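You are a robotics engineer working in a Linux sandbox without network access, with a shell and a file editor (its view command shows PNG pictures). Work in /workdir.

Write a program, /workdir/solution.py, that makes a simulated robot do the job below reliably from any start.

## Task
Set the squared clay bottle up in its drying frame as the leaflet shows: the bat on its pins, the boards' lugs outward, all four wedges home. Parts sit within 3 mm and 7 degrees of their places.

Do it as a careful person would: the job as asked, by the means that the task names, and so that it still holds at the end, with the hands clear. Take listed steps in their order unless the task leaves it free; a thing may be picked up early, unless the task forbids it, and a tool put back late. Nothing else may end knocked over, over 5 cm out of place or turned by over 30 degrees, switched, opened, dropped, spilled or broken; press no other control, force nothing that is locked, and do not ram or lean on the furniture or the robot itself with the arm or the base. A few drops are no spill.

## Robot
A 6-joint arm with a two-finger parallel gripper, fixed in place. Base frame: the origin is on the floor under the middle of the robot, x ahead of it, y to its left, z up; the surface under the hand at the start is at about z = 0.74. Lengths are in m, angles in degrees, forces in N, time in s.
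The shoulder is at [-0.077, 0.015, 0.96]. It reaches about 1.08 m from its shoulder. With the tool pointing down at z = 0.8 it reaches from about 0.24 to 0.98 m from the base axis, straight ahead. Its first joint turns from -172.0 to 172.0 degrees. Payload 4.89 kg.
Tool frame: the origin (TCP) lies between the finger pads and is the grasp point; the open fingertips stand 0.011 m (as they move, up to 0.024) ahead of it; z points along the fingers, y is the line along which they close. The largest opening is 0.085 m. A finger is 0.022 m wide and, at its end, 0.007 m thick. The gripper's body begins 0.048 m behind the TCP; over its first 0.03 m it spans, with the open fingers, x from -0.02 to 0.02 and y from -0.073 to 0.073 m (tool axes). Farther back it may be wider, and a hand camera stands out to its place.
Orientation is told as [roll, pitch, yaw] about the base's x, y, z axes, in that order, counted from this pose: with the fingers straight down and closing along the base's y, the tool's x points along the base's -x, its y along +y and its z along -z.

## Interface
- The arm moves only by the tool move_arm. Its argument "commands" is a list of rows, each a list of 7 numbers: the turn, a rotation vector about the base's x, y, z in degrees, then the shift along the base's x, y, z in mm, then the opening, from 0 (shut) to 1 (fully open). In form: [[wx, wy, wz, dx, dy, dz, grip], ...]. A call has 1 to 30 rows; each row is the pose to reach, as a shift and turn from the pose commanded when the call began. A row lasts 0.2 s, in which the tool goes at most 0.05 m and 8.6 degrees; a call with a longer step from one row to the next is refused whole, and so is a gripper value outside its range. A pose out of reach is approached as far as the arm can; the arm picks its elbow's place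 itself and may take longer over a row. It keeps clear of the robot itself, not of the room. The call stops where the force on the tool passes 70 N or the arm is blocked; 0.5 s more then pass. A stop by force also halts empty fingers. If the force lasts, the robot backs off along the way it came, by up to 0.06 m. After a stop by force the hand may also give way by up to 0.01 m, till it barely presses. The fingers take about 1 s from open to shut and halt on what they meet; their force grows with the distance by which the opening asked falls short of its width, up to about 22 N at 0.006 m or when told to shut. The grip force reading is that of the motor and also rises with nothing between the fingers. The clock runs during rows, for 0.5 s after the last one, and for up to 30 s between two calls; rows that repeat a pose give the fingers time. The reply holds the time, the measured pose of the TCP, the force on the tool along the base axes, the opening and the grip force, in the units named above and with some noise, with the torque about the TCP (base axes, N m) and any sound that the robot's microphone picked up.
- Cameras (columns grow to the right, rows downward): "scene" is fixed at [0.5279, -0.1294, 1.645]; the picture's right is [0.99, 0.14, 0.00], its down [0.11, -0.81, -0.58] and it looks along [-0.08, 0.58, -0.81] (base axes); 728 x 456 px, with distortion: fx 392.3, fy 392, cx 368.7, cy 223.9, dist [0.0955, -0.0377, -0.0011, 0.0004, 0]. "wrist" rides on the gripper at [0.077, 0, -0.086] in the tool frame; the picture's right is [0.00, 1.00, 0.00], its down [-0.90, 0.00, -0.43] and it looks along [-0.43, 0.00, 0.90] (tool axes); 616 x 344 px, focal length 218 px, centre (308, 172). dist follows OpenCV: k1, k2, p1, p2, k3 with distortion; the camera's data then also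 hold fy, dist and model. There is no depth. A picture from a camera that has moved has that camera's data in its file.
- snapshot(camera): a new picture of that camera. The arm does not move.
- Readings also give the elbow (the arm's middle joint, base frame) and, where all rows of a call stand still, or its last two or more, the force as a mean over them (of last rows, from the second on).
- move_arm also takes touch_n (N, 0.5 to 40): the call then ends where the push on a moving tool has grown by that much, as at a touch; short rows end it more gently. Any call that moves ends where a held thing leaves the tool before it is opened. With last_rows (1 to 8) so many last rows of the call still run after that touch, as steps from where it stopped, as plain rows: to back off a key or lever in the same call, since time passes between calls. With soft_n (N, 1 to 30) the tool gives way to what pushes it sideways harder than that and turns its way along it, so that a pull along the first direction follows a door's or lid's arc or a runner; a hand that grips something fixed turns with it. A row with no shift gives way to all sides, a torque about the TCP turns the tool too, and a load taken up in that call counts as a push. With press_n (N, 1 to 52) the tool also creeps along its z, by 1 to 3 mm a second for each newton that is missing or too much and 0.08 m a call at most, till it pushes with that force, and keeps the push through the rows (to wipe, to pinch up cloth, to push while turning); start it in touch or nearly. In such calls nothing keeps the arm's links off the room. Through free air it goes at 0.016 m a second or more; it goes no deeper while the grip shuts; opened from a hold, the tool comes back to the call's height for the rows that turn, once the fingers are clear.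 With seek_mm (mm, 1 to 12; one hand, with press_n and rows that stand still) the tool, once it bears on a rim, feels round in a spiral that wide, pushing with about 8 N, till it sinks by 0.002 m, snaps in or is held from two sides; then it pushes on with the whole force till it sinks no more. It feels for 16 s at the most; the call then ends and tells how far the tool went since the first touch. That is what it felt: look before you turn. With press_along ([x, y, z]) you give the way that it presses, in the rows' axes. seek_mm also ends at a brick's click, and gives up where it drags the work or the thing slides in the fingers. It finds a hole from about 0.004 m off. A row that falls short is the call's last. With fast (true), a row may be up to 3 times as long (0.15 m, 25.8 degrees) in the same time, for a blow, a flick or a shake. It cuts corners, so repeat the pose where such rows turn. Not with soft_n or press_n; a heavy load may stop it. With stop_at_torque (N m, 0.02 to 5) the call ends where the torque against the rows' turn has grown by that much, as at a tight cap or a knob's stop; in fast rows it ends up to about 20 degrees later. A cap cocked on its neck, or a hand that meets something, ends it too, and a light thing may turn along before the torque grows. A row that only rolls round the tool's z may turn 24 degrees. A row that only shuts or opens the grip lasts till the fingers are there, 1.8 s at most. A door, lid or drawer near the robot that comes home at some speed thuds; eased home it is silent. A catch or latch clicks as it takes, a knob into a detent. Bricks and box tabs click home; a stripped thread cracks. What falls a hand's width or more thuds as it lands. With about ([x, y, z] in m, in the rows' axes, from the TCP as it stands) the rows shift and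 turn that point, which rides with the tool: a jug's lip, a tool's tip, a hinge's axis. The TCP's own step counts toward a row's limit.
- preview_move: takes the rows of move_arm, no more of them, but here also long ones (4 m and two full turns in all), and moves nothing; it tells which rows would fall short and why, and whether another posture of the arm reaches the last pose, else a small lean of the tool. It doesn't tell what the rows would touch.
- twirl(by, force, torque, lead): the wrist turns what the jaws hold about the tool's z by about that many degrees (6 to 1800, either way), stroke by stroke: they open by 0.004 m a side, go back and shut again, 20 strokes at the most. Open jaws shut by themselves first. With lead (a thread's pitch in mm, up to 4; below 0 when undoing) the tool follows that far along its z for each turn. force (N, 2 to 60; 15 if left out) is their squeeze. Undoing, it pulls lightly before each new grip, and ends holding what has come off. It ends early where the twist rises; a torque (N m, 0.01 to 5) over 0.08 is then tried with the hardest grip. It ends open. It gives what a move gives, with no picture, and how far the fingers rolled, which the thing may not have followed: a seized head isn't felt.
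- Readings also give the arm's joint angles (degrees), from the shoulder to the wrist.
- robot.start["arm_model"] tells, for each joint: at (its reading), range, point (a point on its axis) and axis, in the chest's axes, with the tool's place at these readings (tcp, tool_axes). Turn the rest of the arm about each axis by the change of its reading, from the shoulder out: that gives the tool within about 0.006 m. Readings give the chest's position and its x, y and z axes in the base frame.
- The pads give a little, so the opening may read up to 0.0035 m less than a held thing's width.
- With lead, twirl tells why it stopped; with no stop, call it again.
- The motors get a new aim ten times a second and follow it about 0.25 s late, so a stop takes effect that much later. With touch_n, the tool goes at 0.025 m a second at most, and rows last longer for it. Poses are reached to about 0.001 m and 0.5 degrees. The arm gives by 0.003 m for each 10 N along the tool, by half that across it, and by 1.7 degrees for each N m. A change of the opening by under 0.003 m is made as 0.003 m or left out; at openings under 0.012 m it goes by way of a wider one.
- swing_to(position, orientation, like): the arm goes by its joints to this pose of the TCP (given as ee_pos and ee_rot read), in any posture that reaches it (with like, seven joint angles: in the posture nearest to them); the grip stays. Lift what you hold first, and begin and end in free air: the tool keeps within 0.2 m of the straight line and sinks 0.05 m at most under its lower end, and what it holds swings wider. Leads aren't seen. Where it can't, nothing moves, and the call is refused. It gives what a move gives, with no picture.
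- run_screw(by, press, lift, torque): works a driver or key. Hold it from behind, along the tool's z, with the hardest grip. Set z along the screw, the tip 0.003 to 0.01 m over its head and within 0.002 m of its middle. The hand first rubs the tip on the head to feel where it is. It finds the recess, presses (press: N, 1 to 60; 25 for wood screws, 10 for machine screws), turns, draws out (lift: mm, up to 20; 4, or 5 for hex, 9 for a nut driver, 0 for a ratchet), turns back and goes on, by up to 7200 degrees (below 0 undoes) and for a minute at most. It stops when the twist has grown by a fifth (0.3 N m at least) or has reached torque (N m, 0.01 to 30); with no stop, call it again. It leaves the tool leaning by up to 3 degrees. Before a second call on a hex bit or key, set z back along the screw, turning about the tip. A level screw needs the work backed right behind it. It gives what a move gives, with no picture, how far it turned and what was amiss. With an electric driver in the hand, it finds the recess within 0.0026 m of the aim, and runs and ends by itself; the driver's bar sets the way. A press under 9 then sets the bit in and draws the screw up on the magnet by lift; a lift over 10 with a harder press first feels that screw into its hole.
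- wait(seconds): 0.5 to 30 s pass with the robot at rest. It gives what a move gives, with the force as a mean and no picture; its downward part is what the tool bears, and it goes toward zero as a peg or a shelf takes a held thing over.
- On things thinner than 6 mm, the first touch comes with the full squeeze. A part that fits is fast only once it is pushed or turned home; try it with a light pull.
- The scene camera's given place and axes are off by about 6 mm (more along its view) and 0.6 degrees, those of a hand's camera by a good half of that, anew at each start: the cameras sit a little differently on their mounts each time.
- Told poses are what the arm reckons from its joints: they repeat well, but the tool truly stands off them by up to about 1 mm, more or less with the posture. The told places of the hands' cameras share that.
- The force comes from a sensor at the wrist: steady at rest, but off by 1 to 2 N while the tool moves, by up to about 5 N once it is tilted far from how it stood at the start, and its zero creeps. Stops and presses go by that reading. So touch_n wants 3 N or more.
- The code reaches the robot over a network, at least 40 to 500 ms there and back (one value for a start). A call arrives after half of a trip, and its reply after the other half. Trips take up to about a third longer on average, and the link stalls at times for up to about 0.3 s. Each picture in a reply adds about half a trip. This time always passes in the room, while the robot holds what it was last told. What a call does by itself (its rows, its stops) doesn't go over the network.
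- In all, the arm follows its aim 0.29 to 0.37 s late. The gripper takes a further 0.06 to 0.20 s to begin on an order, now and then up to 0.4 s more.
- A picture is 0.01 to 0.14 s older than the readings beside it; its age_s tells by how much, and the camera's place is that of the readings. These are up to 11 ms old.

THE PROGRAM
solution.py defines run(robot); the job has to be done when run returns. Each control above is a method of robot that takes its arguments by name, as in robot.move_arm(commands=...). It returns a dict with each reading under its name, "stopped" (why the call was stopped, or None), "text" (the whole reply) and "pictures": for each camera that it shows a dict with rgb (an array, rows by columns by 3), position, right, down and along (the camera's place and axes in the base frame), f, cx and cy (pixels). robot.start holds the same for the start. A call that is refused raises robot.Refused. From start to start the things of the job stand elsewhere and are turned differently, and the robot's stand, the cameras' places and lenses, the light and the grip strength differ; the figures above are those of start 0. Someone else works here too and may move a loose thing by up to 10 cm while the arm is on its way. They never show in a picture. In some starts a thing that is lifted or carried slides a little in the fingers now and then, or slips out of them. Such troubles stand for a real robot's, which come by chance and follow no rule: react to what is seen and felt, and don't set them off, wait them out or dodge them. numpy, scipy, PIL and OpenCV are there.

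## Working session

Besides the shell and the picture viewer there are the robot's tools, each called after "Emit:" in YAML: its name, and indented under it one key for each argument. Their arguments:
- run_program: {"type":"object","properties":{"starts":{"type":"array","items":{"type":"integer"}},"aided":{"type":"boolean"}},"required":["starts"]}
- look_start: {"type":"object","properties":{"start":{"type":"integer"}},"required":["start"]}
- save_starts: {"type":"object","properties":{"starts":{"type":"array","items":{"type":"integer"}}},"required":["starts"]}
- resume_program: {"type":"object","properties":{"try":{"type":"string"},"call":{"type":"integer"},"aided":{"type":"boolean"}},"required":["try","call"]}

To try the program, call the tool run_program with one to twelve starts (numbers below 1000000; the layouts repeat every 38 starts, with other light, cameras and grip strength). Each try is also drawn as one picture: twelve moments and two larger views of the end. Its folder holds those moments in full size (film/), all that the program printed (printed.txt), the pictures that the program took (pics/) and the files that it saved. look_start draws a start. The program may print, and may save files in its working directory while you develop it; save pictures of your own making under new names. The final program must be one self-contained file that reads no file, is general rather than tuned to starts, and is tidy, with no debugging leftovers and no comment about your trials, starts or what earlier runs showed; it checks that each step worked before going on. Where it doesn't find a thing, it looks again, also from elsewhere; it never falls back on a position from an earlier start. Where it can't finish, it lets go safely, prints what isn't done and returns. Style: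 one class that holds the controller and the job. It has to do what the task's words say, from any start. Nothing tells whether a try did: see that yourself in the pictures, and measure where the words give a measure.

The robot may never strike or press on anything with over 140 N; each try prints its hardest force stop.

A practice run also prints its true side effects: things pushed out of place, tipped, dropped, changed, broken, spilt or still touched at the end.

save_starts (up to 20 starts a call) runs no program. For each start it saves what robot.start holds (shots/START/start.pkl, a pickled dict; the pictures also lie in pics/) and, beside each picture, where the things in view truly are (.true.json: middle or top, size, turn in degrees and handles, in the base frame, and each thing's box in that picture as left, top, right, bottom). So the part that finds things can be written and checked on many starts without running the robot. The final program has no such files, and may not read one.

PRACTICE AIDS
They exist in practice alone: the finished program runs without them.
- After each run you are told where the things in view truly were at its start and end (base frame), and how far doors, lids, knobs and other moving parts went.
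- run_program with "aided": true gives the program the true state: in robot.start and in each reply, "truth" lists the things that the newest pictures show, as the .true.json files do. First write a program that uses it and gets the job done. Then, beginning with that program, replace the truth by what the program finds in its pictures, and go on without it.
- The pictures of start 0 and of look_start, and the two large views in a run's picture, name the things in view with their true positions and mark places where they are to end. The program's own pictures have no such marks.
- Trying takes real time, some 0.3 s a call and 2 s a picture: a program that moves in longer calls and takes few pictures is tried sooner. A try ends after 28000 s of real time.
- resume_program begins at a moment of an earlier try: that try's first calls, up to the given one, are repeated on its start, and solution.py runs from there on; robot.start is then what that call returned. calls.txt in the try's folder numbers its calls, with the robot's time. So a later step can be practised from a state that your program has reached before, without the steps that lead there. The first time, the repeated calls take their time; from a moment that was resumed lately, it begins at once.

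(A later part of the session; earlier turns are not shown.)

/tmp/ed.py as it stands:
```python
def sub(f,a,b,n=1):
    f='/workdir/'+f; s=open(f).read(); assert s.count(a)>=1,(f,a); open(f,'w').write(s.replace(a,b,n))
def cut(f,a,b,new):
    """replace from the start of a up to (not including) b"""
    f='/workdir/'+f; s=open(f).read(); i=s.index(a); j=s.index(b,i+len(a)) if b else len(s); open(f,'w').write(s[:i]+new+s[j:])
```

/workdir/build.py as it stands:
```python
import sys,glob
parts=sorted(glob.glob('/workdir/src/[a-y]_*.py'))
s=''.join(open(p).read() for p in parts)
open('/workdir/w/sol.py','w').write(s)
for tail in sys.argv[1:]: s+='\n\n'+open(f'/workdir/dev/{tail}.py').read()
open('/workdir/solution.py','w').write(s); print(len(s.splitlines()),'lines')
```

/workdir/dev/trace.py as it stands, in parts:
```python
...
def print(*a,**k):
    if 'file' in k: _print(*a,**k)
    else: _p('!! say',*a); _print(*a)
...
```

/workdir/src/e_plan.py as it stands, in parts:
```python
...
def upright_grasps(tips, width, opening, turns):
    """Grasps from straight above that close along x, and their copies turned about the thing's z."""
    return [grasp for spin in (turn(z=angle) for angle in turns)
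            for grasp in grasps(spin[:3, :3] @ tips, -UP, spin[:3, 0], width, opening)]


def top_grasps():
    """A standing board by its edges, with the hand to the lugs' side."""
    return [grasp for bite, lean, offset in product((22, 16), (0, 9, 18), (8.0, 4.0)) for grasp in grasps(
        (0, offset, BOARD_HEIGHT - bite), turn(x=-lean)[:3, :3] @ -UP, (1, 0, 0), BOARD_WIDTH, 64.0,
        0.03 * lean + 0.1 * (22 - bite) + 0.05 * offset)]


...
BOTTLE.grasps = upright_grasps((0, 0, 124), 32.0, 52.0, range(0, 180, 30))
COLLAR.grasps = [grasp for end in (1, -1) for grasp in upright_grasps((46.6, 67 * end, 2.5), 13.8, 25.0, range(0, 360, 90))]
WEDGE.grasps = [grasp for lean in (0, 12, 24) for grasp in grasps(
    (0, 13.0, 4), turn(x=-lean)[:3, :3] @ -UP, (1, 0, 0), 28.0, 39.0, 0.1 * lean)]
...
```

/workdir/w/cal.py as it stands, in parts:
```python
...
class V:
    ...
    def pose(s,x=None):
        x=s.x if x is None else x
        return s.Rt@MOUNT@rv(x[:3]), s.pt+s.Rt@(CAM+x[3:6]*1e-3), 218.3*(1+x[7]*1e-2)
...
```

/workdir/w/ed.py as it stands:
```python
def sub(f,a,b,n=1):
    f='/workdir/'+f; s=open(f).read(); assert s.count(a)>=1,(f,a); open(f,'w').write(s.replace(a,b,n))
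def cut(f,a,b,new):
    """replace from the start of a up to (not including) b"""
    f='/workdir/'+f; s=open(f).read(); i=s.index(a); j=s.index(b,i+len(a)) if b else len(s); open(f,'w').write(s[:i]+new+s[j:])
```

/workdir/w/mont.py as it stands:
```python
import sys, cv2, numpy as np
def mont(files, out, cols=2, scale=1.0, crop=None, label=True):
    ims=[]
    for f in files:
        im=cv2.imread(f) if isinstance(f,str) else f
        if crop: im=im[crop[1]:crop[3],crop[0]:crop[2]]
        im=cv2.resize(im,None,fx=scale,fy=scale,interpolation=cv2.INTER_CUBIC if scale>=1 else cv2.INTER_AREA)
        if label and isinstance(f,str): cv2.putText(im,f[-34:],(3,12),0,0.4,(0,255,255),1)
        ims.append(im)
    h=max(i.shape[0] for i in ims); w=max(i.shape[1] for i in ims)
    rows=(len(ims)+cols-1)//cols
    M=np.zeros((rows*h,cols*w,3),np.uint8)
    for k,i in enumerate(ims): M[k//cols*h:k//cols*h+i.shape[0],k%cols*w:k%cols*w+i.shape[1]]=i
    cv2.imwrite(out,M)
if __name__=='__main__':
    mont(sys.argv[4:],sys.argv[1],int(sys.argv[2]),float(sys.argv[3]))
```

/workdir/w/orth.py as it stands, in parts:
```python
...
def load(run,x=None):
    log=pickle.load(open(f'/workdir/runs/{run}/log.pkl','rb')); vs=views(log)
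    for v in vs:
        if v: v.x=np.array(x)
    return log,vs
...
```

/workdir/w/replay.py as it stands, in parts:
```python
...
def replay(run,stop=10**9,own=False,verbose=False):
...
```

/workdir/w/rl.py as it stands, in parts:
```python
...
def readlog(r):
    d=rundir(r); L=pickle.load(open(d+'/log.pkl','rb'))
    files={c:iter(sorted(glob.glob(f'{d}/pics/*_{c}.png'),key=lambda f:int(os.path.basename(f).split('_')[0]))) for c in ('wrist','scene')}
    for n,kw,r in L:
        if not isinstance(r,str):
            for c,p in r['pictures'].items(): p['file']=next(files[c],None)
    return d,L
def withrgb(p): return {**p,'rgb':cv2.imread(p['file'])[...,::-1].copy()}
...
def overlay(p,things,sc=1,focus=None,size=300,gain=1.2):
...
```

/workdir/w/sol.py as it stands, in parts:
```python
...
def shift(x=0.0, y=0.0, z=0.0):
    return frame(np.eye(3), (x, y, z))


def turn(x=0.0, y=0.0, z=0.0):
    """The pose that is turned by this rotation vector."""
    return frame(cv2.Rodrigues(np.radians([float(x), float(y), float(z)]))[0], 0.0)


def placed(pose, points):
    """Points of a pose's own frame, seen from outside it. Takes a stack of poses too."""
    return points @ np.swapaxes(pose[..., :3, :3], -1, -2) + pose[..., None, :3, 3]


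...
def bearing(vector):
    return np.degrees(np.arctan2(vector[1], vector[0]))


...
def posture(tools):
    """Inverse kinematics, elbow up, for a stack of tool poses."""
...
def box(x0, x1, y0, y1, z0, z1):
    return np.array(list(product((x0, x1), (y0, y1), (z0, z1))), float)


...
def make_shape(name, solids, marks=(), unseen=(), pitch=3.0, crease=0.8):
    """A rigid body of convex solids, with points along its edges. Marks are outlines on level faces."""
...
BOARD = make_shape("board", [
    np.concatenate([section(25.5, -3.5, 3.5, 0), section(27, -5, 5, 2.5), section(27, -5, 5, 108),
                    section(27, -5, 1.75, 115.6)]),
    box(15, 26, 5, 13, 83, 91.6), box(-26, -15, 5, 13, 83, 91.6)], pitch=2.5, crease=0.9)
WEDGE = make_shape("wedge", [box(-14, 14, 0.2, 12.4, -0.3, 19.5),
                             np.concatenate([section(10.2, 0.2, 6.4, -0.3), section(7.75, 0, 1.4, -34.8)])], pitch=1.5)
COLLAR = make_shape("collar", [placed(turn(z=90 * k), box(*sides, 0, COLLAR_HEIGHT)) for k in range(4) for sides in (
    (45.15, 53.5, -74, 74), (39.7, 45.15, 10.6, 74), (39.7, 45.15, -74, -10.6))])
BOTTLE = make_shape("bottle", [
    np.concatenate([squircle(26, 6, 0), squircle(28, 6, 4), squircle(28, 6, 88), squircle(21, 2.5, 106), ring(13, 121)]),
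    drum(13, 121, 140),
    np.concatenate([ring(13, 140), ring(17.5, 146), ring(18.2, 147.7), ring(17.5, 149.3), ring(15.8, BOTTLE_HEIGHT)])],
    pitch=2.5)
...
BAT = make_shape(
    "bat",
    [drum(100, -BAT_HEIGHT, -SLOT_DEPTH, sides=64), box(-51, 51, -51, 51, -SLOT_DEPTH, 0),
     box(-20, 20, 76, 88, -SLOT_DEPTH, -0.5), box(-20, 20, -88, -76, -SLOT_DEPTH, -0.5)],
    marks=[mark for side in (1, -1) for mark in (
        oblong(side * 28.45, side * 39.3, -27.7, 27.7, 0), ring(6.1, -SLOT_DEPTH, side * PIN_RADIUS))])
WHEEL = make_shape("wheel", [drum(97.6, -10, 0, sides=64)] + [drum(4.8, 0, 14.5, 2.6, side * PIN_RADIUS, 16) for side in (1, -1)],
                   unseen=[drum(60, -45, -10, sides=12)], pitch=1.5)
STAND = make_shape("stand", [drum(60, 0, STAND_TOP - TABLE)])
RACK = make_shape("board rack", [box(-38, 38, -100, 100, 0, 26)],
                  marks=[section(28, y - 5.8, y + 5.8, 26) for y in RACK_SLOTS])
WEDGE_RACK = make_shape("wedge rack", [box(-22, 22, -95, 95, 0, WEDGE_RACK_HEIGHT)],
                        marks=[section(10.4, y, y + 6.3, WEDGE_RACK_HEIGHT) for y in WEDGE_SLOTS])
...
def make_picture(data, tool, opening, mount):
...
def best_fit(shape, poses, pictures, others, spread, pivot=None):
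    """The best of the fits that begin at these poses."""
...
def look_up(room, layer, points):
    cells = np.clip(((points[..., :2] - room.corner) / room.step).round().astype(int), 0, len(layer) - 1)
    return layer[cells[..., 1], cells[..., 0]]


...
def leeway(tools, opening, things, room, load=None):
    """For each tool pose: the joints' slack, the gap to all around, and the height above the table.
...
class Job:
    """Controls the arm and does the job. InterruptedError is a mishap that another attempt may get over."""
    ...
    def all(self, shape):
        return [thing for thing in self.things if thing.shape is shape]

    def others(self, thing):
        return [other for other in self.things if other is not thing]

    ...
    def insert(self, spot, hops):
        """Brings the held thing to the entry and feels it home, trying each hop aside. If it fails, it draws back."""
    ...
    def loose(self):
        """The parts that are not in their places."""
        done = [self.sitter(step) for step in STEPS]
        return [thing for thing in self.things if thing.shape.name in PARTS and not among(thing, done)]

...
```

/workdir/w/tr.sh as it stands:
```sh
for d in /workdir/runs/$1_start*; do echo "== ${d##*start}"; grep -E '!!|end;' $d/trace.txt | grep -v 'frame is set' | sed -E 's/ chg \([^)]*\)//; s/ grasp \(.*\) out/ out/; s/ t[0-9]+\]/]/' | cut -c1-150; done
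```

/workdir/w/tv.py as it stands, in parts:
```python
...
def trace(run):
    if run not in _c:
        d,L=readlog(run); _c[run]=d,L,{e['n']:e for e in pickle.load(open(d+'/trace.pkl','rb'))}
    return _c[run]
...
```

```bash
cd /workdir && cat > /tmp/e.py <<'E'
import sys; sys.path.insert(0,'/workdir/w')
from ed import *
sub('src/e_plan.py','''def top_grasps():''','''def horn_grasps():
    """The collar by one of its horns, for choice with the camera over the collar."""
    found = [grasp for end in (1, -1) for grasp in upright_grasps((46.6, 67 * end, 2.5), 13.8, 25.0, range(0, 360, 90))]
    for grasp in found:
        grasp.cost = 0.7 * (grasp.tool[:2, 0] @ grasp.tool[:2, 3] > 0)
    return found


def top_grasps():''')
cut('src/e_plan.py','COLLAR.grasps = [grasp','WEDGE.grasps =','COLLAR.grasps = horn_grasps()\n')
E
python /tmp/e.py; python build.py log trace
```

```text
1818 lines
```

Emit:
run_program:
  starts: [13,0,7,15,18,22]

```text
start 13: the program ran to its end; ended at 1269 s after 522 calls; force stops 0; side effects: none; picture: runs/023_start13/film.png
truly, at the start (base frame, m): slotted bat middle [0.35, 0.725, 0.783], turned -43.0 degrees; squared clay bottle middle [0.281, 0.409, 0.815], turned 133.0 degrees; wooden collar middle [0.6, 0.519, 0.748], turned -163.0 degrees; drying board middle [0.751, 0.448, 0.798], turned -113.0 degrees; drying board middle [0.643, 0.1, 0.749], turned 158.0 degrees; drying board middle [0.352, 0.305, 0.746], turned -92.0 degrees; drying board middle [0.475, 0.248, 0.746], turned -38.0 degrees; red wedge middle [0.062, 0.771, 0.777], turned -25.0 degrees; red wedge middle [0.082, 0.815, 0.777], turned -25.0 degrees; red wedge middle [0.103, 0.858, 0.777], turned -25.0 degrees; red wedge middle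 [0.123, 0.901, 0.777], turned -25.0 degrees
truly, at the end (base frame, m): slotted bat middle [0.375, 0.517, 0.798], turned -45.0 degrees; squared clay bottle middle [0.375, 0.517, 0.887], turned -135.0 degrees; wooden collar middle [0.375, 0.516, 0.894], turned -135.0 degrees; drying board middle [0.402, 0.543, 0.852], turned 135.0 degrees; drying board middle [0.402, 0.49, 0.852], turned 45.0 degrees; drying board middle [0.349, 0.49, 0.852], turned -45.0 degrees; drying board middle [0.349, 0.544, 0.852], turned -136.0 degrees; red wedge middle [0.342, 0.548, 0.895], turned -136.0 degrees; red wedge middle [0.344, 0.484, 0.895], turned -45.0 degrees; red wedge middle [0.407, 0.484, 0.895], turned 45.0 degrees; red wedge middle [0.407, 0.548, 0.895], turned 135.0 degrees; bat rest middle [0.35, 0.725, 0.755], turned -68.0 degrees
Trying again: the bat slipped out of the fingers.
Trying again: the bottle slipped out of the fingers.
Trying again: the board slipped out of the fingers.
The drying frame is set up.

start 0: the program ran to its end; ended at 1285 s after 506 calls; force stops 0; side effects: none; picture: runs/023_start0/film.png
truly, at the start (base frame, m): slotted bat middle [0.38, 0.681, 0.783], turned -13.0 degrees; squared clay bottle middle [0.481, 0.274, 0.815], turned 23.0 degrees; wooden collar middle [0.77, 0.573, 0.748], turned -178.0 degrees; drying board middle [0.688, 0.175, 0.757], turned -147.0 degrees; drying board middle [0.649, 0.11, 0.746], turned -68.0 degrees; drying board middle [0.54, 0.353, 0.746], turned -25.0 degrees; drying board middle [0.683, 0.4, 0.746], turned 72.0 degrees; red wedge middle [0.158, 0.774, 0.777], turned -51.0 degrees; red wedge middle [0.195, 0.804, 0.777], turned -51.0 degrees; red wedge middle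 [0.232, 0.835, 0.777], turned -51.0 degrees; red wedge middle [0.269, 0.865, 0.777], turned -51.0 degrees; wedge rack middle [0.218, 0.824, 0.762], turned -51.0 degrees
truly, at the end (base frame, m): slotted bat middle [0.516, 0.516, 0.798], turned -45.0 degrees; squared clay bottle middle [0.516, 0.516, 0.887], turned 136.0 degrees; wooden collar middle [0.517, 0.516, 0.894], turned -135.0 degrees; drying board middle [0.543, 0.489, 0.852], turned 45.0 degrees; drying board middle [0.543, 0.543, 0.852], turned 135.0 degrees; drying board middle [0.49, 0.49, 0.852], turned -45.0 degrees; drying board middle [0.49, 0.543, 0.852], turned -134.0 degrees; red wedge middle [0.485, 0.548, 0.895], turned -134.0 degrees; red wedge middle [0.485, 0.484, 0.895], turned -45.0 degrees; red wedge middle [0.548, 0.484, 0.895], turned 45.0 degrees; red wedge middle [0.549, 0.548, 0.895], turned 135.0 degrees; bat rest middle [0.38, 0.681, 0.755], turned -38.0 degrees
Trying again: a board is not where it was.
The drying frame is set up.

start 7: the program ran to its end; ended at 1211 s after 532 calls; force stops 0; side effects: none; picture: runs/023_start7/film.png
truly, at the start (base frame, m): slotted bat middle [0.36, 0.623, 0.783], turned -24.0 degrees; squared clay bottle middle [0.621, 0.297, 0.815], turned -40.0 degrees; wooden collar middle [0.711, 0.454, 0.748], turned 49.0 degrees; drying board middle [0.802, 0.113, 0.746], turned 160.0 degrees; drying board middle [0.825, 0.363, 0.746], turned -52.0 degrees; drying board middle [0.439, 0.122, 0.746], turned 84.0 degrees; drying board middle [0.528, 0.269, 0.746], turned -131.0 degrees; red wedge middle [0.101, 0.75, 0.777], turned -78.0 degrees; red wedge middle [0.148, 0.76, 0.777], turned -78.0 degrees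; red wedge middle [0.194, 0.77, 0.777], turned -78.0 degrees; red wedge middle [0.241, 0.78, 0.777], turned -78.0 degrees; board rack middle [0.725, 0.223, 0.753], turned -45.0 degrees
truly, at the end (base frame, m): slotted bat middle [0.446, 0.446, 0.798], turned -45.0 degrees; squared clay bottle middle [0.446, 0.446, 0.887], turned 45.0 degrees; wooden collar middle [0.446, 0.446, 0.894], turned -45.0 degrees; drying board middle [0.472, 0.419, 0.852], turned 45.0 degrees; drying board middle [0.419, 0.419, 0.852], turned -45.0 degrees; drying board middle [0.472, 0.472, 0.852], turned 134.0 degrees; drying board middle [0.419, 0.473, 0.852], turned -135.0 degrees; red wedge middle [0.478, 0.478, 0.895], turned 135.0 degrees; red wedge middle [0.414, 0.478, 0.895], turned -135.0 degrees; red wedge middle [0.413, 0.414, 0.895], turned -45.0 degrees; red wedge middle [0.438, 0.599, 0.746], turned 174.0 degrees; leaflet middle [0.521, 0.809, 0.873], turned -46.0 degrees; bat rest middle [0.36, 0.623, 0.755], turned -49.0 degrees; wedge rack middle [0.177, 0.766, 0.762], turned -78.0 degrees
Trying again: the board slipped out of the fingers.
Trying again: the wedge slipped out of the fingers.
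Trying again: there is no room to take the wedge.
Trying again: there is no room to take the wedge.
Trying again: there is no room to take the wedge.
Trying again: there is no room to take the wedge.
Trying again: there is no room to take the wedge.
Trying again: there is no room to take the wedge.
Trying again: there is no room to take the wedge.
Giving up: there is no room to take the wedge. Not done: wedge 4.

start 15: the program ran to its end; ended at 1936 s after 872 calls; force stops 0; side effects: none; picture: runs/023_start15/film.png
truly, at the start (base frame, m): slotted bat middle [0.262, 0.703, 0.783], turned -21.0 degrees; squared clay bottle middle [0.371, 0.421, 0.815], turned 37.0 degrees; wooden collar middle [0.689, 0.531, 0.748], turned -52.0 degrees; drying board middle [0.506, 0.462, 0.746], turned 87.0 degrees; drying board middle [0.76, 0.45, 0.749], turned -102.0 degrees; drying board middle [0.43, 0.27, 0.746], turned 12.0 degrees; drying board middle [0.697, 0.132, 0.746], turned -6.0 degrees; red wedge middle [0.101, 0.82, 0.777], turned -32.0 degrees; red wedge middle [0.127, 0.86, 0.777], turned -32.0 degrees; red wedge middle [0.152, 0.901, 0.777], turned -32.0 degrees; red wedge middle [0.178, 0.941, 0.777], turned -32.0 degrees; board rack middle [0.689, 0.329, 0.753], turned -45.0 degrees
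truly, at the end (base frame, m): slotted bat middle [0.41, 0.552, 0.798], turned -45.0 degrees; squared clay bottle middle [0.41, 0.552, 0.887], turned -45.0 degrees; wooden collar middle [0.411, 0.552, 0.894], turned 135.0 degrees; drying board middle [0.384, 0.525, 0.852], turned -45.0 degrees; drying board middle [0.384, 0.578, 0.852], turned -135.0 degrees; drying board middle [0.437, 0.526, 0.852], turned 45.0 degrees; drying board middle [0.436, 0.579, 0.852], turned 135.0 degrees; red wedge middle [0.442, 0.52, 0.895], turned 45.0 degrees; red wedge middle [0.378, 0.519, 0.895], turned -45.0 degrees; red wedge middle [0.442, 0.584, 0.895], turned 135.0 degrees; red wedge middle [0.379, 0.584, 0.895], turned -135.0 degrees; bat rest middle [0.262, 0.703, 0.755], turned -46.0 degrees; leaflet middle [0.509, 0.907, 0.873], turned -56.0 degrees
Trying again: the board slipped out of the fingers.
Trying again: the board slipped out of the fingers.
Trying again: a board is not where it was.
Trying again: the fingers met something on their way in.
Trying again: the fingers met something on their way in.
Trying again: the fingers met something on their way in.
Trying again: the board slipped out of the fingers.
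Trying again: a board is not where it was.
Trying again: a board is not where it was.
Trying again: the board slipped out of the fingers.
Trying again: the wedge slipped out of the fingers.
Trying again: the wedge slipped out of the fingers.
Trying again: the wedge slipped out of the fingers.
The drying frame is set up.

start 18: the program ran to its end; ended at 957 s after 472 calls; force stops 0; side effects: none; picture: runs/023_start18/film.png
truly, at the start (base frame, m): slotted bat middle [0.347, 0.845, 0.783], turned -44.0 degrees; squared clay bottle middle [0.427, 0.285, 0.815], turned -82.0 degrees; wooden collar middle [0.672, 0.564, 0.748], turned -22.0 degrees; drying board middle [0.583, 0.389, 0.746], turned 38.0 degrees; drying board middle [0.829, 0.332, 0.798], turned -49.0 degrees; drying board middle [0.367, 0.419, 0.746], turned 123.0 degrees; drying board middle [0.708, 0.163, 0.746], turned 104.0 degrees; red wedge middle [0.026, 0.772, 0.777], turned -58.0 degrees; red wedge middle [0.067, 0.797, 0.777], turned -58.0 degrees; red wedge middle [0.107, 0.822, 0.777], turned -58.0 degrees; red wedge middle [0.148, 0.848, 0.777], turned -58.0 degrees
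truly, at the end (base frame, m): slotted bat middle [0.446, 0.588, 0.798], turned -45.0 degrees; squared clay bottle middle [0.445, 0.588, 0.887], turned 45.0 degrees; wooden collar middle [0.446, 0.587, 0.894], turned -135.0 degrees; drying board middle [0.419, 0.561, 0.852], turned -44.0 degrees; drying board middle [0.472, 0.614, 0.852], turned 135.0 degrees; drying board middle [0.472, 0.561, 0.852], turned 46.0 degrees; drying board middle [0.418, 0.614, 0.852], turned -135.0 degrees; red wedge middle [0.413, 0.62, 0.895], turned -135.0 degrees; red wedge middle [0.414, 0.555, 0.895], turned -44.0 degrees; red wedge middle [0.478, 0.619, 0.895], turned 134.0 degrees; red wedge middle [0.478, 0.555, 0.895], turned 44.0 degrees; bat rest middle [0.347, 0.845, 0.755], turned -69.0 degrees
The drying frame is set up.

start 22: the program ran to its end; ended at 990 s after 466 calls; force stops 0; side effects: none; picture: runs/023_start22/film.png
truly, at the start (base frame, m): slotted bat middle [0.291, 0.631, 0.783], turned -34.0 degrees; squared clay bottle middle [0.46, 0.237, 0.815], turned -112.0 degrees; wooden collar middle [0.737, 0.518, 0.748], turned -83.0 degrees; drying board middle [0.743, 0.252, 0.806], turned -35.0 degrees; drying board middle [0.58, 0.349, 0.746], turned 157.0 degrees; drying board middle [0.554, 0.171, 0.746], turned 74.0 degrees; drying board middle [0.722, 0.093, 0.798], turned 46.0 degrees; red wedge middle [0.154, 0.706, 0.777], turned -19.0 degrees; red wedge middle [0.169, 0.751, 0.777], turned -19.0 degrees; red wedge middle [0.185, 0.796, 0.777], turned -19.0 degrees; red wedge middle [0.2, 0.842, 0.777], turned -19.0 degrees; board rack middle [0.79, 0.319, 0.753], turned -35.0 degrees
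truly, at the end (base frame, m): slotted bat middle [0.481, 0.481, 0.798], turned -45.0 degrees; squared clay bottle middle [0.481, 0.481, 0.887], turned -44.0 degrees; wooden collar middle [0.481, 0.481, 0.894], turned 135.0 degrees; drying board middle [0.507, 0.507, 0.852], turned 136.0 degrees; drying board middle [0.507, 0.454, 0.852], turned 46.0 degrees; drying board middle [0.455, 0.454, 0.852], turned -45.0 degrees; drying board middle [0.454, 0.507, 0.852], turned -135.0 degrees; red wedge middle [0.513, 0.513, 0.895], turned 135.0 degrees; red wedge middle [0.513, 0.449, 0.895], turned 46.0 degrees; red wedge middle [0.449, 0.514, 0.895], turned -135.0 degrees; red wedge middle [0.449, 0.449, 0.895], turned -45.0 degrees; bat rest middle [0.291, 0.631, 0.755], turned -59.0 degrees
The drying frame is set up.
```

```bash
cd /workdir && bash w/tr.sh 023 | cut -c1-220; tail -40 runs/023_start7/trace.txt | cut -c1-200
```

```text
== 0
[90] !! lose board[688, 175, 746] 0.60 L2 t84
[90] !! say Trying again: a board is not where it was.
[90] !! search [688. 175. 770.]
[506] end; real 798 s, cpu 66 s, pictures 164, MB 661
== 13
[42] !! lose bat[382, 510, 839] 0.69 L0 t0
[42] !! say Trying again: the bat slipped out of the fingers.
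[42] !! search [382. 510. 770.]
[99]   hold same 0.38 slid 0.69 (0.1 -0.1 -6.0 | 0.1 -0.0 0.8) w54.0 !! SLID
[179] !! lose bottle[281, 409, 860] 0.57 L0 t0
[179] !! say Trying again: the bottle slipped out of the fingers.
[179] !! search [281. 409. 770.]
[286] !! lose board[642, 100, 794] 0.64 L98 t90
[286] !! say Trying again: the board slipped out of the fingers.
[286] !! search [642. 100. 770.]
[315]   hold same 0.31 slid 0.64 (-1.2 -6.3 -6.0 | -3.4 0.6 -0.6) w54.0 !! SLID
[501]   hold same 0.48 slid 0.71 (-0.0 0.9 -3.5 | 1.0 -0.1 -0.6) w28.0 !! SLID
[522] end; real 781 s, cpu 67 s, pictures 172, MB 375
== 15
[28] !! move away bottle[371, 421, 815] 0.54 L0 t0
[33] take bottle cost 2.9 to !! table out 1
[101] !! lose board[710, 199, 865] 0.68 L123 t71
[101] !! say Trying again: the board slipped out of the fingers.
[101] !! search [710. 199. 770.]
[205] !! lose board[589, 458, 1003] 0.54 L51 t1~
[205] !! say Trying again: the board slipped out of the fingers.
[205] !! search [589. 458. 770.]
[217] !! lose board[721, 435, 818] 0.27 L8 t6~
[217] !! say Trying again: a board is not where it was.
[217] !! search [721. 435. 770.]
[255]   hold same 0.52 slid 0.68 (0.1 1.2 -0.9 | 0.6 -0.1 0.5) w54.0 !! SLID
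[330] !! say Trying again: the fingers met something on their way in.
[339]   feel () left 9.7 !!
[340] !! say Trying again: the fingers met something on their way in.
[350] !! say Trying again: the fingers met something on their way in.
[364] !! lose board[602, 392, 858] 0.59 L122 t51
[364] !! say Trying again: the board slipped out of the fingers.
[364] !! search [602. 392. 770.]
[376] !! lose board[656, 762, 809] 0.32 L4 t15~
[376] !! say Trying again: a board is not where it was.
[376] !! search [656. 762. 770.]
[388] !! lose board[570, 569, 786] 0.40 L21 t165~
[388] !! say Trying again: a board is not where it was.
[388] !! search [570. 569. 770.]
[417]   kept 0.24 of 141 !!
[418] !! lose board[667, 307, 858] 0.53 L58 t0~
[418] !! say Trying again: the board slipped out of the fingers.
[418] !! search [667. 307. 770.]
[562]   hold same 0.33 slid 0.69 (0.6 0.8 -4.7 | 4.5 -1.4 0.1) w14.0 !! SLID
[620] !! lose wedge[379, 677, 955] 0.55 L33 t0
[620] !! say Trying again: the wedge slipped out of the fingers.
[620] !! search [379. 677. 770.]
[649]   hold same 0.45 slid 0.67 (-0.1 0.9 -5.0 | 1.7 -0.2 -0.2) w28.0 !! SLID
[679]   hold same 0.48 slid 0.65 (0.0 -1.3 -0.4 | -1.6 -0.0 -0.1) w28.0 !! SLID
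[706]   hold same 0.05 slid 0.58 (-0.1 0.1 -10.7 | 2.7 -0.0 -0.4) w28.0 !! SLID
[723] take wedge cost 10.5 to !! table out 1
[738]   hold same 0.49 slid 0.64 (0.0 -2.0 0.8 | -2.7 0.2 0.1) w28.0 !! SLID
[759] !! lose wedge[124, 715, 850] 0.59 L101 t71
[759] !! say Trying again: the wedge slipped out of the fingers.
[759] !! search [124. 715. 770.]
[772] take wedge cost 12.3 to !! table out 1
[781] !! lose wedge[103, 730, 791] 0.55 L72 t90
[781] !! say Trying again: the wedge slipped out of the fingers.
[781] !! search [103. 730. 770.]
[809]   hold same 0.61 slid 0.76 (-0.1 -3.6 -0.2 | 1.6 -0.1 -0.3) w28.0 !! SLID
[813]   feel () left 34.7 !!
[814]   insert wedge rack 1 False short 65.2 !!
[824]   feel () left 34.7 !!
[826]   feel () left 34.5 !!
[872] end; real 1181 s, cpu 148 s, pictures 284, MB 391
== 18
[172]   kept 0.40 of 132 !!
[354]   kept 0.45 of 86 !!
[472] end; real 633 s, cpu 58 s, pictures 151, MB 312
== 22
[213] take board cost 10.1 to !! table out 1
[466] end; real 656 s, cpu 58 s, pictures 151, MB 311
== 7
[78]   hold same 0.23 slid 0.71 (-1.3 6.8 -0.0 | 4.5 0.9 0.0) w53.9 !! SLID
[224]   hold same 0.25 slid 0.77 (5.0 7.2 0.4 | 4.3 -3.3 1.5) w53.9 !! SLID
[278] !! lose board[798, 122, 861] 0.66 L147 t79
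[278] !! say Trying again: the board slipped out of the fingers.
[278] !! search [798. 122. 770.]
[306]   hold same 0.30 slid 0.77 (0.8 2.0 -4.0 | 1.1 -0.5 0.3) w53.9 !! SLID
[433]   hold same 0.07 slid 0.40 (-0.4 1.3 -8.8 | 1.9 0.5 -0.6) w28.0 !! SLID
[439]   feel (14.0, 1.2) left 7.2 !!
[493] !! lose wedge[487, 607, 1000] 0.61 L9 t0
[493] !! say Trying again: the wedge slipped out of the fingers.
[493] !! search [487. 607. 770.]
[503] !! make room wedge[438, 598, 746] 0.61 L81 t90
[503] !! say Trying again: there is no room to take the wedge.
[507] !! make room wedge[438, 599, 746] 0.62 L86 t90
[507] !! say Trying again: there is no room to take the wedge.
[511] !! make room wedge[438, 599, 746] 0.60 L88 t90
[511] !! say Trying again: there is no room to take the wedge.
[515] !! make room wedge[438, 598, 746] 0.62 L84 t90
[515] !! say Trying again: there is no room to take the wedge.
[519] !! make room wedge[438, 598, 746] 0.62 L87 t90
[519] !! say Trying again: there is no room to take the wedge.
[523] !! make room wedge[438, 599, 746] 0.62 L80 t90
[523] !! say Trying again: there is no room to take the wedge.
[527] !! make room wedge[438, 598, 746] 0.60 L86 t90
[527] !! say Trying again: there is no room to take the wedge.
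[531] !! make room wedge[438, 598, 746] 0.60 L87 t90
[531] !! say Giving up: there is no room to take the wedge. Not done: wedge 4.
[532] end; real 772 s, cpu 78 s, pictures 175, MB 438
[484 t1101] take wedge cost 5.0 to collar grasp (0.0 13.0 27.5 | 127.3 127.3 0.0) out 1
[488 t1109]   there 0.61 n99 of 0.61 
[490 t1115]   there 0.61 n99 of 0.61 
[493 t1124] !! lose wedge[487, 607, 1000] 0.61 L9 t0
[493 t1124] !! say Trying again: the wedge slipped out of the fingers.
[493 t1124] !! search [487. 607. 770.]
[499 t1137] found wedge[438, 599, 746] 0.46 L38 t90 | missing []
[499 t1137] ===== wedge 4
[503 t1149] refit True wedge[438, 598, 746] 0.61 L81 t90 moved (-0.1 -0.0 0.3 | -0.0 0.1 -0.0)
[503 t1149] !! make room wedge[438, 598, 746] 0.61 L81 t90
[503 t1149] !! say Trying again: there is no room to take the wedge.
[503 t1149] ===== wedge 4
[507 t1157] refit True wedge[438, 599, 746] 0.62 L86 t90 moved (-0.0 -0.0 -0.2 | 0.0 -0.1 -0.0)
[507 t1157] !! make room wedge[438, 599, 746] 0.62 L86 t90
[507 t1157] !! say Trying again: there is no room to take the wedge.
[507 t1157] ===== wedge 4
[511 t1165] refit True wedge[438, 599, 746] 0.60 L88 t90 moved (-0.0 0.0 0.0 | 0.0 0.0 -0.0)
[511 t1165] !! make room wedge[438, 599, 746] 0.60 L88 t90
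[511 t1165] !! say Trying again: there is no room to take the wedge.
[511 t1165] ===== wedge 4
[515 t1173] refit True wedge[438, 598, 746] 0.62 L84 t90 moved (0.1 0.0 0.1 | -0.0 0.0 0.0)
[515 t1173] !! make room wedge[438, 598, 746] 0.62 L84 t90
[515 t1173] !! say Trying again: there is no room to take the wedge.
[515 t1173] ===== wedge 4
[519 t1181] refit True wedge[438, 598, 746] 0.62 L87 t90 moved (-0.0 -0.0 -0.0 | -0.0 -0.2 0.0)
[519 t1181] !! make room wedge[438, 598, 746] 0.62 L87 t90
[519 t1181] !! say Trying again: there is no room to take the wedge.
[519 t1181] ===== wedge 4
[523 t1189] refit True wedge[438, 599, 746] 0.62 L80 t90 moved (-0.2 -0.0 -0.1 | -0.0 -0.1 -0.0)
[523 t1189] !! make room wedge[438, 599, 746] 0.62 L80 t90
[523 t1189] !! say Trying again: there is no room to take the wedge.
[523 t1189] ===== wedge 4
[527 t1197] refit True wedge[438, 598, 746] 0.60 L86 t90 moved (0.2 0.0 0.1 | 0.0 0.4 -0.0)
[527 t1197] !! make room wedge[438, 598, 746] 0.60 L86 t90
[527 t1197] !! say Trying again: there is no room to take the wedge.
[527 t1197] ===== wedge 4
[531 t1205] refit True wedge[438, 598, 746] 0.60 L87 t90 moved (-0.1 0.0 0.1 | -0.0 -0.2 -0.0)
[531 t1205] !! make room wedge[438, 598, 746] 0.60 L87 t90
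[531 t1205] !! say Giving up: there is no room to take the wedge. Not done: wedge 4.
[532 t1210] end; real 772 s, cpu 78 s, pictures 175, MB 438
```

View /workdir/runs/023_start7/film.png

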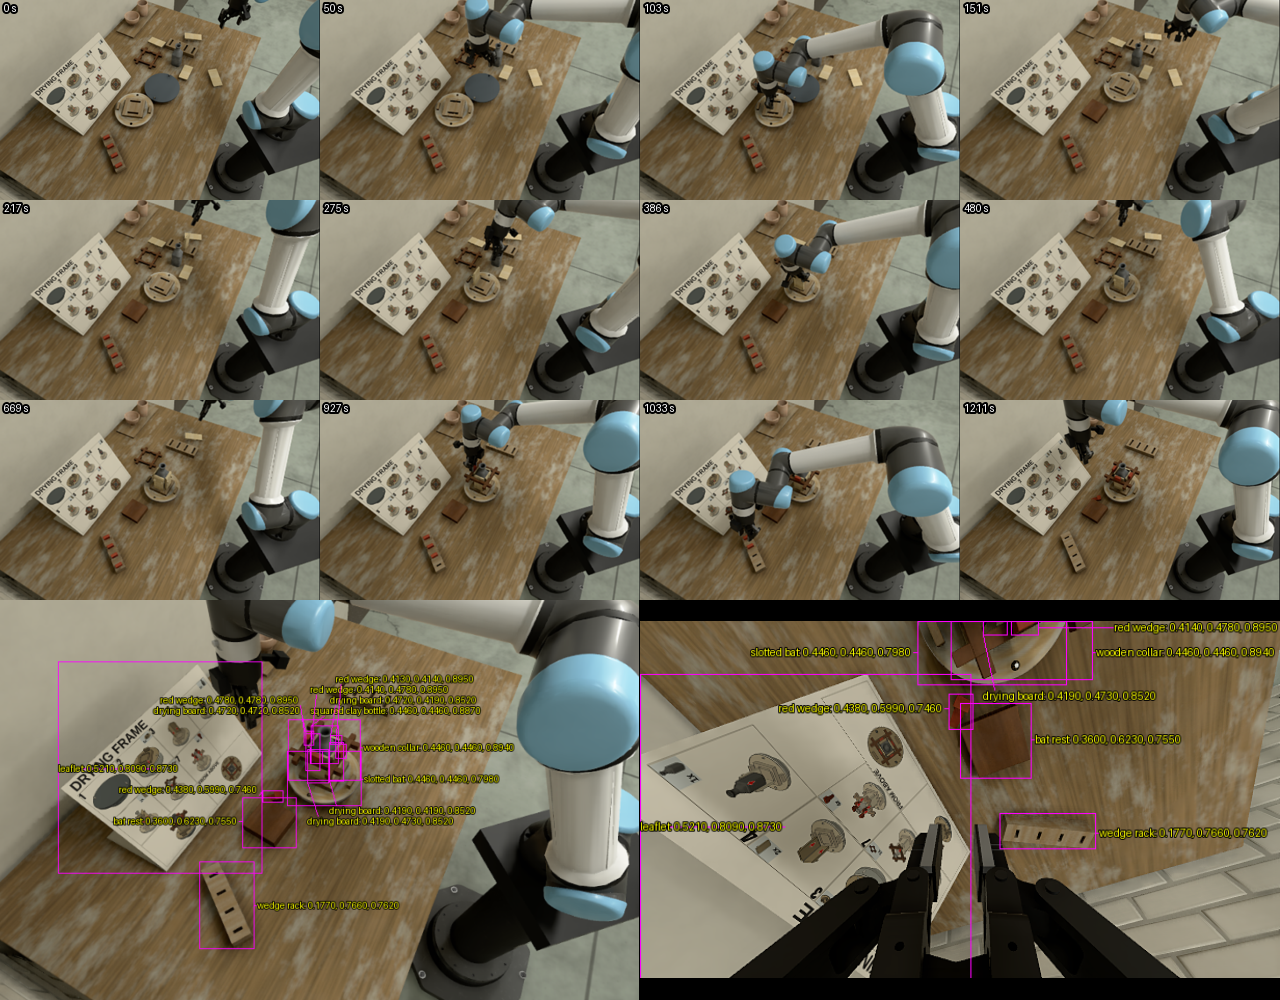

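```bash
cd /workdir && cat w/replay.py; grep -h -o '"name": "bat rest"[^}]*' -r shots/*/pics/*.true.json | head -3; python - <<'E'
import json,glob
n=0
for f in sorted(glob.glob('/workdir/shots/*/pics/*scene.true.json')):
    d=json.load(open(f)); d=d if isinstance(d,list) else d.get('things',d)
    for t in d:
        if t['name'] in('bat rest','leaflet') and n<8: print(f.split('/')[3],t); n+=1
E
cat src/d_find.py | sed -n 215,290p
```

```text
"""replay.py run [stop] [-own] : runs the current (or the run's own) program on the logged replies; leaves Job in J"""
import sys,os,pickle,resource; sys.path.insert(0,'/workdir/w')
from rl import readlog,withrgb,rundir
class Stop(BaseException): pass
class Replay:
    class Refused(Exception): pass
    def __init__(s,run,stop=10**9,verbose=False):
        s.d,s.L=readlog(run); s.i=0; s.stop=min(stop,len(s.L)-1); s.start=s._r(0); s.v=verbose; s.rss=0
    def _r(s,i):
        r=s.L[i][2]; return {**r,'pictures':{c:withrgb(p) for c,p in r['pictures'].items() if p.get('file')}}
    def __getattr__(s,name):
        def call(**kw):
            s.i+=1
            m=resource.getrusage(resource.RUSAGE_SELF).ru_maxrss//1024
            if s.v and m>s.rss+20: print('call',s.i,'rss',m); s.rss=m
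            if s.i>s.stop or s.L[s.i][0]!=name: print('stop at',s.i,name); raise Stop
            return s._r(s.i)
        return call
def replay(run,stop=10**9,own=False,verbose=False):
    g={'__name__':'solution'}; os.makedirs('/tmp/rp',exist_ok=True); os.chdir('/tmp/rp')
    f=rundir(run)+'/solution.py' if own else '/workdir/solution.py'
    exec(compile(open(f).read(),f,'exec'),g)
    init=g['Job'].__init__
    def keep(self,robot): g['J']=self; init(self,robot)
    g['Job'].__init__=keep
    try: g['run'](Replay(run,stop,verbose))
    except Stop: pass
    os.chdir('/workdir'); return g
if __name__=='__main__':
    a=[x for x in sys.argv[1:] if x[0]!='-']; replay(a[0],int(a[1]) if a[1:] else 10**9,'-own' in sys.argv,True)
10 {'name': 'leaflet', 'centre': [0.943, 0.224, 0.873], 'size': [0.42, 0.193, 0.265], 'yaw': -90.0, 'tilt': 0, 'foot_top_z': [0.74, 1.005], 'box': [385, 1, 549, 189]}
        if any(tinted(start, way, near, 0.06) and not any(coincide(start, other, 0.6) for other in known) for start in starts):
            yield best_fit(shape, [start.pose for start in starts], near, known, way.spread), way, near


def find(shape, count, known, pictures, fields, unusual=False):
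    """Up to count things of this shape that the pictures show besides the known ones."""
    fits = [candidate for way in shape.rests if way.usual or unusual
            for candidate in islice(candidates(shape, way, known, pictures, fields), 2 * count + 2 * way.usual)]
    found = []
    while len(found) < count:
        fitting = [thing for thing, way, near in fits
                   if plausible(thing, way, near) and not any(coincide(thing, other) for other in known + found)]
        if not fitting:
            break
        found.append(max(fitting, key=lambda thing: thing.score))
        for thing, way, near in fits:
            if 0 < norm(middle(thing) - middle(found[-1])) < 2 * shape.radius:
                thing.score = fit(thing, near, known + found, way.spread, reaches=(3, 2, 1.5))
    return found


def rack_of(wedges, pictures, others):
    """The rack that these wedges stand in."""
    poses = [wedges[0].pose @ flip @ shift(0, y, -WEDGE_RACK_HEIGHT) for flip in WEDGE.flips for y in WEDGE_SLOTS]
    spots = np.array([middle(wedge) for wedge in wedges])
    reaches = np.array([np.abs(placed(inv(pose), spots)[:, 1]).max() for pose in poses])
    poses = [pose for pose, reach in zip(poses, reaches) if reach < max(90, reaches.min() + 1)]
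    return best_fit(WEDGE_RACK, poses, nearest_pictures(pictures, spots.mean(0)), others, (0.1, 0.1, 4, 2, 0.3, 0.5))


def off_slot(pose, rack):
    """How far a wedge at this pose is from the nearest slot of its rack."""
    return min(norm((inv(rack.pose) @ pose)[:2, 3] - (0, y)) for y in WEDGE_SLOTS)


def map_room(pictures, things, centre, step=6.0):
    """Distances to the edge of the bare table, and to whatever else may stand tall: leaflet, pots, walls."""
    grid = level_grid([centre[0], centre[1], TABLE], 800, step)
    layers, weights = [], []
    for picture in pictures:
        bare = np.ones_like(picture.usable)
        for thing in things:
            pixels, depth = project(picture, placed(thing.pose, np.concatenate(thing.shape.solids)))
            if depth.min() > 30:
                cv2.fillConvexPoly(bare, cv2.convexHull(pixels.round().astype(np.int32)), 0)
        tone, valid = from_above(picture, blur(picture.tones, 2.0), grid, 62)
        valid &= from_above(picture, cv2.erode(bare, np.ones((11, 11), np.uint8)), grid)[0] > 0
        layers.append(tone)
        weights.append(valid * unit(picture.camera[:3, 3] - grid)[..., 2] ** 6)
    layers, weights = np.array(layers), np.array(weights)
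    close = norm(grid[..., :2] - centre[:2], axis=2) < 300
    usual = np.median(layers[(weights > 0) & close], 0)
    odd = (norm((layers - usual) * [0.0, 2.0, 1.0], axis=3) > 0.36) | (layers[..., 0] - usual[0] > 0.4)
    wood = ((weights * ~odd).sum(0) > 0.5 * weights.sum(0)).astype(np.uint8)
    for thing in things:
        spots = (placed(thing.pose, np.concatenate(thing.shape.solids))[:, :2] - grid[0, 0, :2]) / step
        footprint = cv2.convexHull(spots.round().astype(np.int32))
        cv2.fillConvexPoly(wood, footprint, 1)
        cv2.polylines(wood, [footprint], True, 1, 7)
    wood = cv2.morphologyEx(wood, cv2.MORPH_OPEN, np.ones((5, 5), np.uint8))
    wood = cv2.morphologyEx(wood, cv2.MORPH_CLOSE, np.ones((7, 7), np.uint8))
    table = np.zeros_like(wood)
    cv2.drawContours(table, [max(cv2.findContours(wood, cv2.RETR_EXTERNAL, cv2.CHAIN_APPROX_SIMPLE)[0],
                                 key=cv2.contourArea)], 0, 1, -1)
    table = cv2.morphologyEx(table, cv2.MORPH_OPEN, cv2.getStructuringElement(cv2.MORPH_ELLIPSE, (25, 25))) > 0
    in_front = grid[..., :2] @ unit(centre[:2]) < norm(centre[:2]) - 60

    def signed(mask):
        within, without = (cv2.distanceTransform(side.astype(np.uint8), cv2.DIST_L2, 5) for side in (mask, ~mask))
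        return step * np.where(mask, within - 0.5, 0.5 - without)
    return Record(corner=grid[0, 0, :2], step=step, inside=signed(table), clear=signed(table | in_front))


def look_up(room, layer, points):
    cells = np.clip(((points[..., :2] - room.corner) / room.step).round().astype(int), 0, len(layer) - 1)
    return layer[cells[..., 1], cells[..., 0]]
```

```bash
cd /workdir && python - <<'E'
import sys; sys.path.insert(0,'/workdir/w')
from rl import *
seen=set()
for f in glob.glob('/workdir/runs/01[0-5]*/log.pkl'):
    for n,k,r in pickle.load(open(f,'rb')):
        if isinstance(r,str): continue
        for t in r.get('truth') or []:
            if t['name'] in ('bat rest',) and f not in seen: seen.add(f); print(f,t)
E
cat > /tmp/a.py <<'E'
import sys; sys.path.insert(0,'/workdir/w')
from replay import *
g=replay('023_start7',503,own=True); J=g['J']
import pickle
S=dict(things=[(t.shape.name,t.pose,getattr(t,'score',0),getattr(t,'level',1)) for t in J.things],room=J.room,tool=J.tool)
pickle.dump(S,open('/workdir/w/state7.pkl','wb'))
E
python /tmp/a.py; ls runs/023_start7/
```

```text
Trying again: the board slipped out of the fingers.
Trying again: the wedge slipped out of the fingers.
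Trying again: there is no room to take the wedge.
stop at 504 move_arm
calls.txt
film
film.png
log.pkl
pics
printed.txt
solution.py
trace.pkl
trace.txt
```

```bash
cd /workdir && cat > w/st.py <<'E'
import sys; sys.path.insert(0,'/workdir/w')
from rl import *
ALL={s.name:s for s in (BOARD,WEDGE,COLLAR,BOTTLE,BAT,WHEEL,STAND,RACK,WEDGE_RACK)}
def load(f):
    S=pickle.load(open(f,'rb')); J=Job.__new__(Job); J.held=None; J.tries=1; J.room=S['room']; J.tool=S['tool']; J.opening=39.
    J.things=[Record(shape=ALL[n],pose=p,score=s,level=l,lead=50) for n,p,s,l in S['things']]; return J
def draw(J,f='w/m1.png',sc=4):
    r=J.room; im=np.zeros(r.clear.shape+(3,),np.uint8); im[r.clear>0]=(70,70,70); im[r.inside>0]=(120,140,160)
    im=cv2.resize(im,None,fx=sc,fy=sc,interpolation=cv2.INTER_NEAREST)
    for t in J.things:
        for s in t.shape.solids:
            p=((placed(t.pose,s)[:,:2]-r.corner)/r.step+.5)*sc; cv2.polylines(im,[cv2.convexHull(p.round().astype(np.int32))],True,(0,0,255) if t.shape is WEDGE else (255,255,255),1)
    cv2.imwrite(f,im[::-1])
E
cat > /tmp/a.py <<'E'
import sys; sys.path.insert(0,'/workdir/w')
from st import *
J=load('w/state7.pkl'); draw(J,sc=3)
w=[t for t in J.loose()][0]; print(w.pose, look_up(J.room,J.room.clear,w.pose[:3,3]))
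O=J.others(w)
for opts in WEDGE.other_grasps:
    tools=w.pose@np.array([g.tool for g in opts]); ok=np.flatnonzero((tools[:,2,2]<-.3)&(posture(tools).slack>0))
    ways=[[t@shift(z=-b) for b in (0,10,25,50)]+[shift(z=45)@t] for t in tools[ok]]
    for nm,th,room in (('all',O,J.room),('no room',O,None),('no stand',[t for t in O if t.shape is not STAND],J.room),('only stand',[t for t in O if t.shape is STAND],None),('only room',[],J.room)):
        f=leeway(ways,opts[0].opening,th,room); good=f.height.min(1)>1.2; print(nm,len(ok),good.sum(),np.sort(f.gap.min(1)[good])[::-1][:8] )
E
python /tmp/a.py; ls runs/023_start7/pics | tail -4
```

```text
[[  1.     0.    -0.09 437.49]
 [ -0.09   0.    -1.   590.69]
 [ -0.     1.     0.   739.99]
 [  0.     0.     0.     1.  ]] 131.26978
all 144 90 [-6.96 -6.96 -7.35 -7.35 -8.62 -8.62 -8.62 -8.62]
no room 144 90 [-6.96 -6.96 -7.35 -7.35 -8.62 -8.62 -8.62 -8.62]
no stand 144 90 [18.62 18.56 18.5  16.82 16.76 16.7   0.22 -0.02]
only stand 144 90 [ 1.79  1.79  0.37  0.37  0.37  0.37 -0.76 -0.76]
only room 144 90 [40. 40. 40. 40. 40. 40. 40. 40.]
581_wrist.json
581_wrist.png
583_wrist.json
583_wrist.pngTraceback (most recent call last):
  File "/tmp/a.py", line 10, in <module>
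    f=leeway(ways,opts[0].opening,th,room); good=f.height.min(1)>1.2; print(nm,len(ok),good.sum(),np.sort(f.gap.min(1)[good])[::-1][:8] )
  File "/workdir/w/sol.py", line 860, in leeway
    found = Record(slack=arm.slack.reshape(tools.shape[:-2]), gap=np.full(tools.shape[:-2], -FAR),
                         ~~~~~~~~~~~~~~~~~^^^^^^^^^^^^^^^^^^
ValueError: cannot reshape array of size 0 into shape ()
```

View /workdir/w/m1.png

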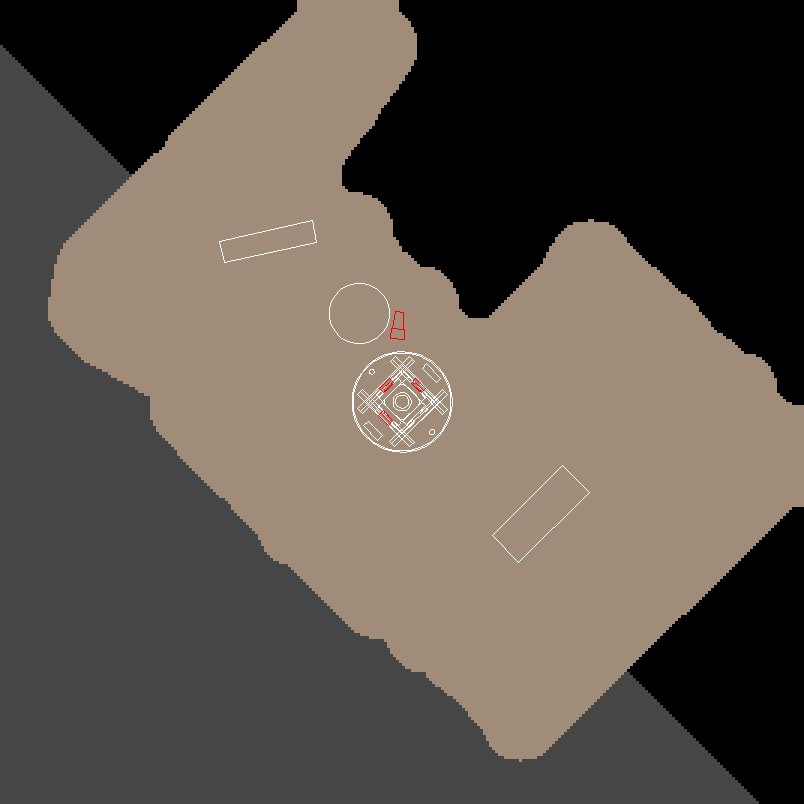

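```bash
cd /workdir && cat > /tmp/a.py <<'E'
import sys; sys.path.insert(0,'/workdir/w')
from replay import *
g=replay('023_start7',503,own=True); J=g['J']; globals().update({k:v for k,v in g.items() if k[0]!='_'})
from rl import readlog,withrgb,overlay
d,L=readlog('023_start7'); T=pickle.load(open(d+'/trace.pkl','rb'))
P=[]
for t in T:
    if t['n'] in (495,497,499,501,503):
        P.append(make_picture(withrgb(L[t['n']][2]['pictures']['wrist']),t['tool'],t['opening'],J.mount))
st=J.all(STAND)[0]; print(st.pose[:3,3])
best=None
for h in (44,46,48,50,52,54):
  for top in (29,30):
    S=make_shape('stand',[box(-h,h,-h,h,0,top)])
    r=best_fit(S,[st.pose@turn(z=a) for a in (-49,)],P,J.others(st),(.1,.1,4,2,2,.2)); print(h,top,round(r.score,2),r.pose[:3,3],bearing(r.pose[:,0]))
    if best is None or r.score>best.score: best=r
import sol
cv2.imwrite('/workdir/w/m1.png',np.hstack([overlay(p,[best]+J.all(WEDGE)[-1:],focus=Record(shape=BAT,pose=shift(400,610,760)),size=450)[:440,:440] for p in P[-2:]]))
E
python /tmp/a.py
```

```text
Trying again: the board slipped out of the fingers.
Trying again: the wedge slipped out of the fingers.
Trying again: there is no room to take the wedge.
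stop at 504 move_arm
[359.69 622.41 740.  ]
44 29 0.24 [364.02 625.51 739.97] -49.31569405596748
44 30 0.24 [363.86 625.39 739.96] -49.27075518374923
46 29 0.43 [364.53 621.87 739.94] -49.42590212590506
46 30 0.41 [364.46 621.68 739.9 ] -49.42335189419962
48 29 0.45 [361.7  622.07 740.  ] -49.3913666178417
48 30 0.43 [361.42 621.77 740.06] -49.36491522898975
50 29 0.57 [359.39 622.63 739.61] -49.4127403919146
50 30 0.51 [359.54 622.48 739.56] -49.37889957949295
52 29 0.46 [356.15 622.56 739.93] -49.47559630326539
52 30 0.43 [356.04 622.33 739.91] -49.44794736630906
54 29 0.44 [353.68 623.03 739.94] -49.378609538882095
54 30 0.32 [354.81 623.91 739.96] -49.35244090199827Traceback (most recent call last):
  File "/tmp/a.py", line 18, in <module>
    cv2.imwrite('/workdir/w/m1.png',np.hstack([overlay(p,[best]+J.all(WEDGE)[-1:],focus=Record(shape=BAT,pose=shift(400,610,760)),size=450)[:440,:440] for p in P[-2:]]))
                                    ~~~~~~~~~^^^^^^^^^^^^^^^^^^^^^^^^^^^^^^^^^^^^^^^^^^^^^^^^^^^^^^^^^^^^^^^^^^^^^^^^^^^^^^^^^^^^^^^^^^^^^^^^^^^^^^^^^^^^^^^^^^^^^^^^^^^
    return _nx.concatenate(arrs, 1, dtype=dtype, casting=casting)
           ~~~~~~~~~~~~~~~^^^^^^^^^^^^^^^^^^^^^^^^^^^^^^^^^^^^^^^
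ValueError: all the input array dimensions except for the concatenation axis must match exactly, but along dimension 0, the array at index 0 has size 392 and the array at index 1 has size 440
```

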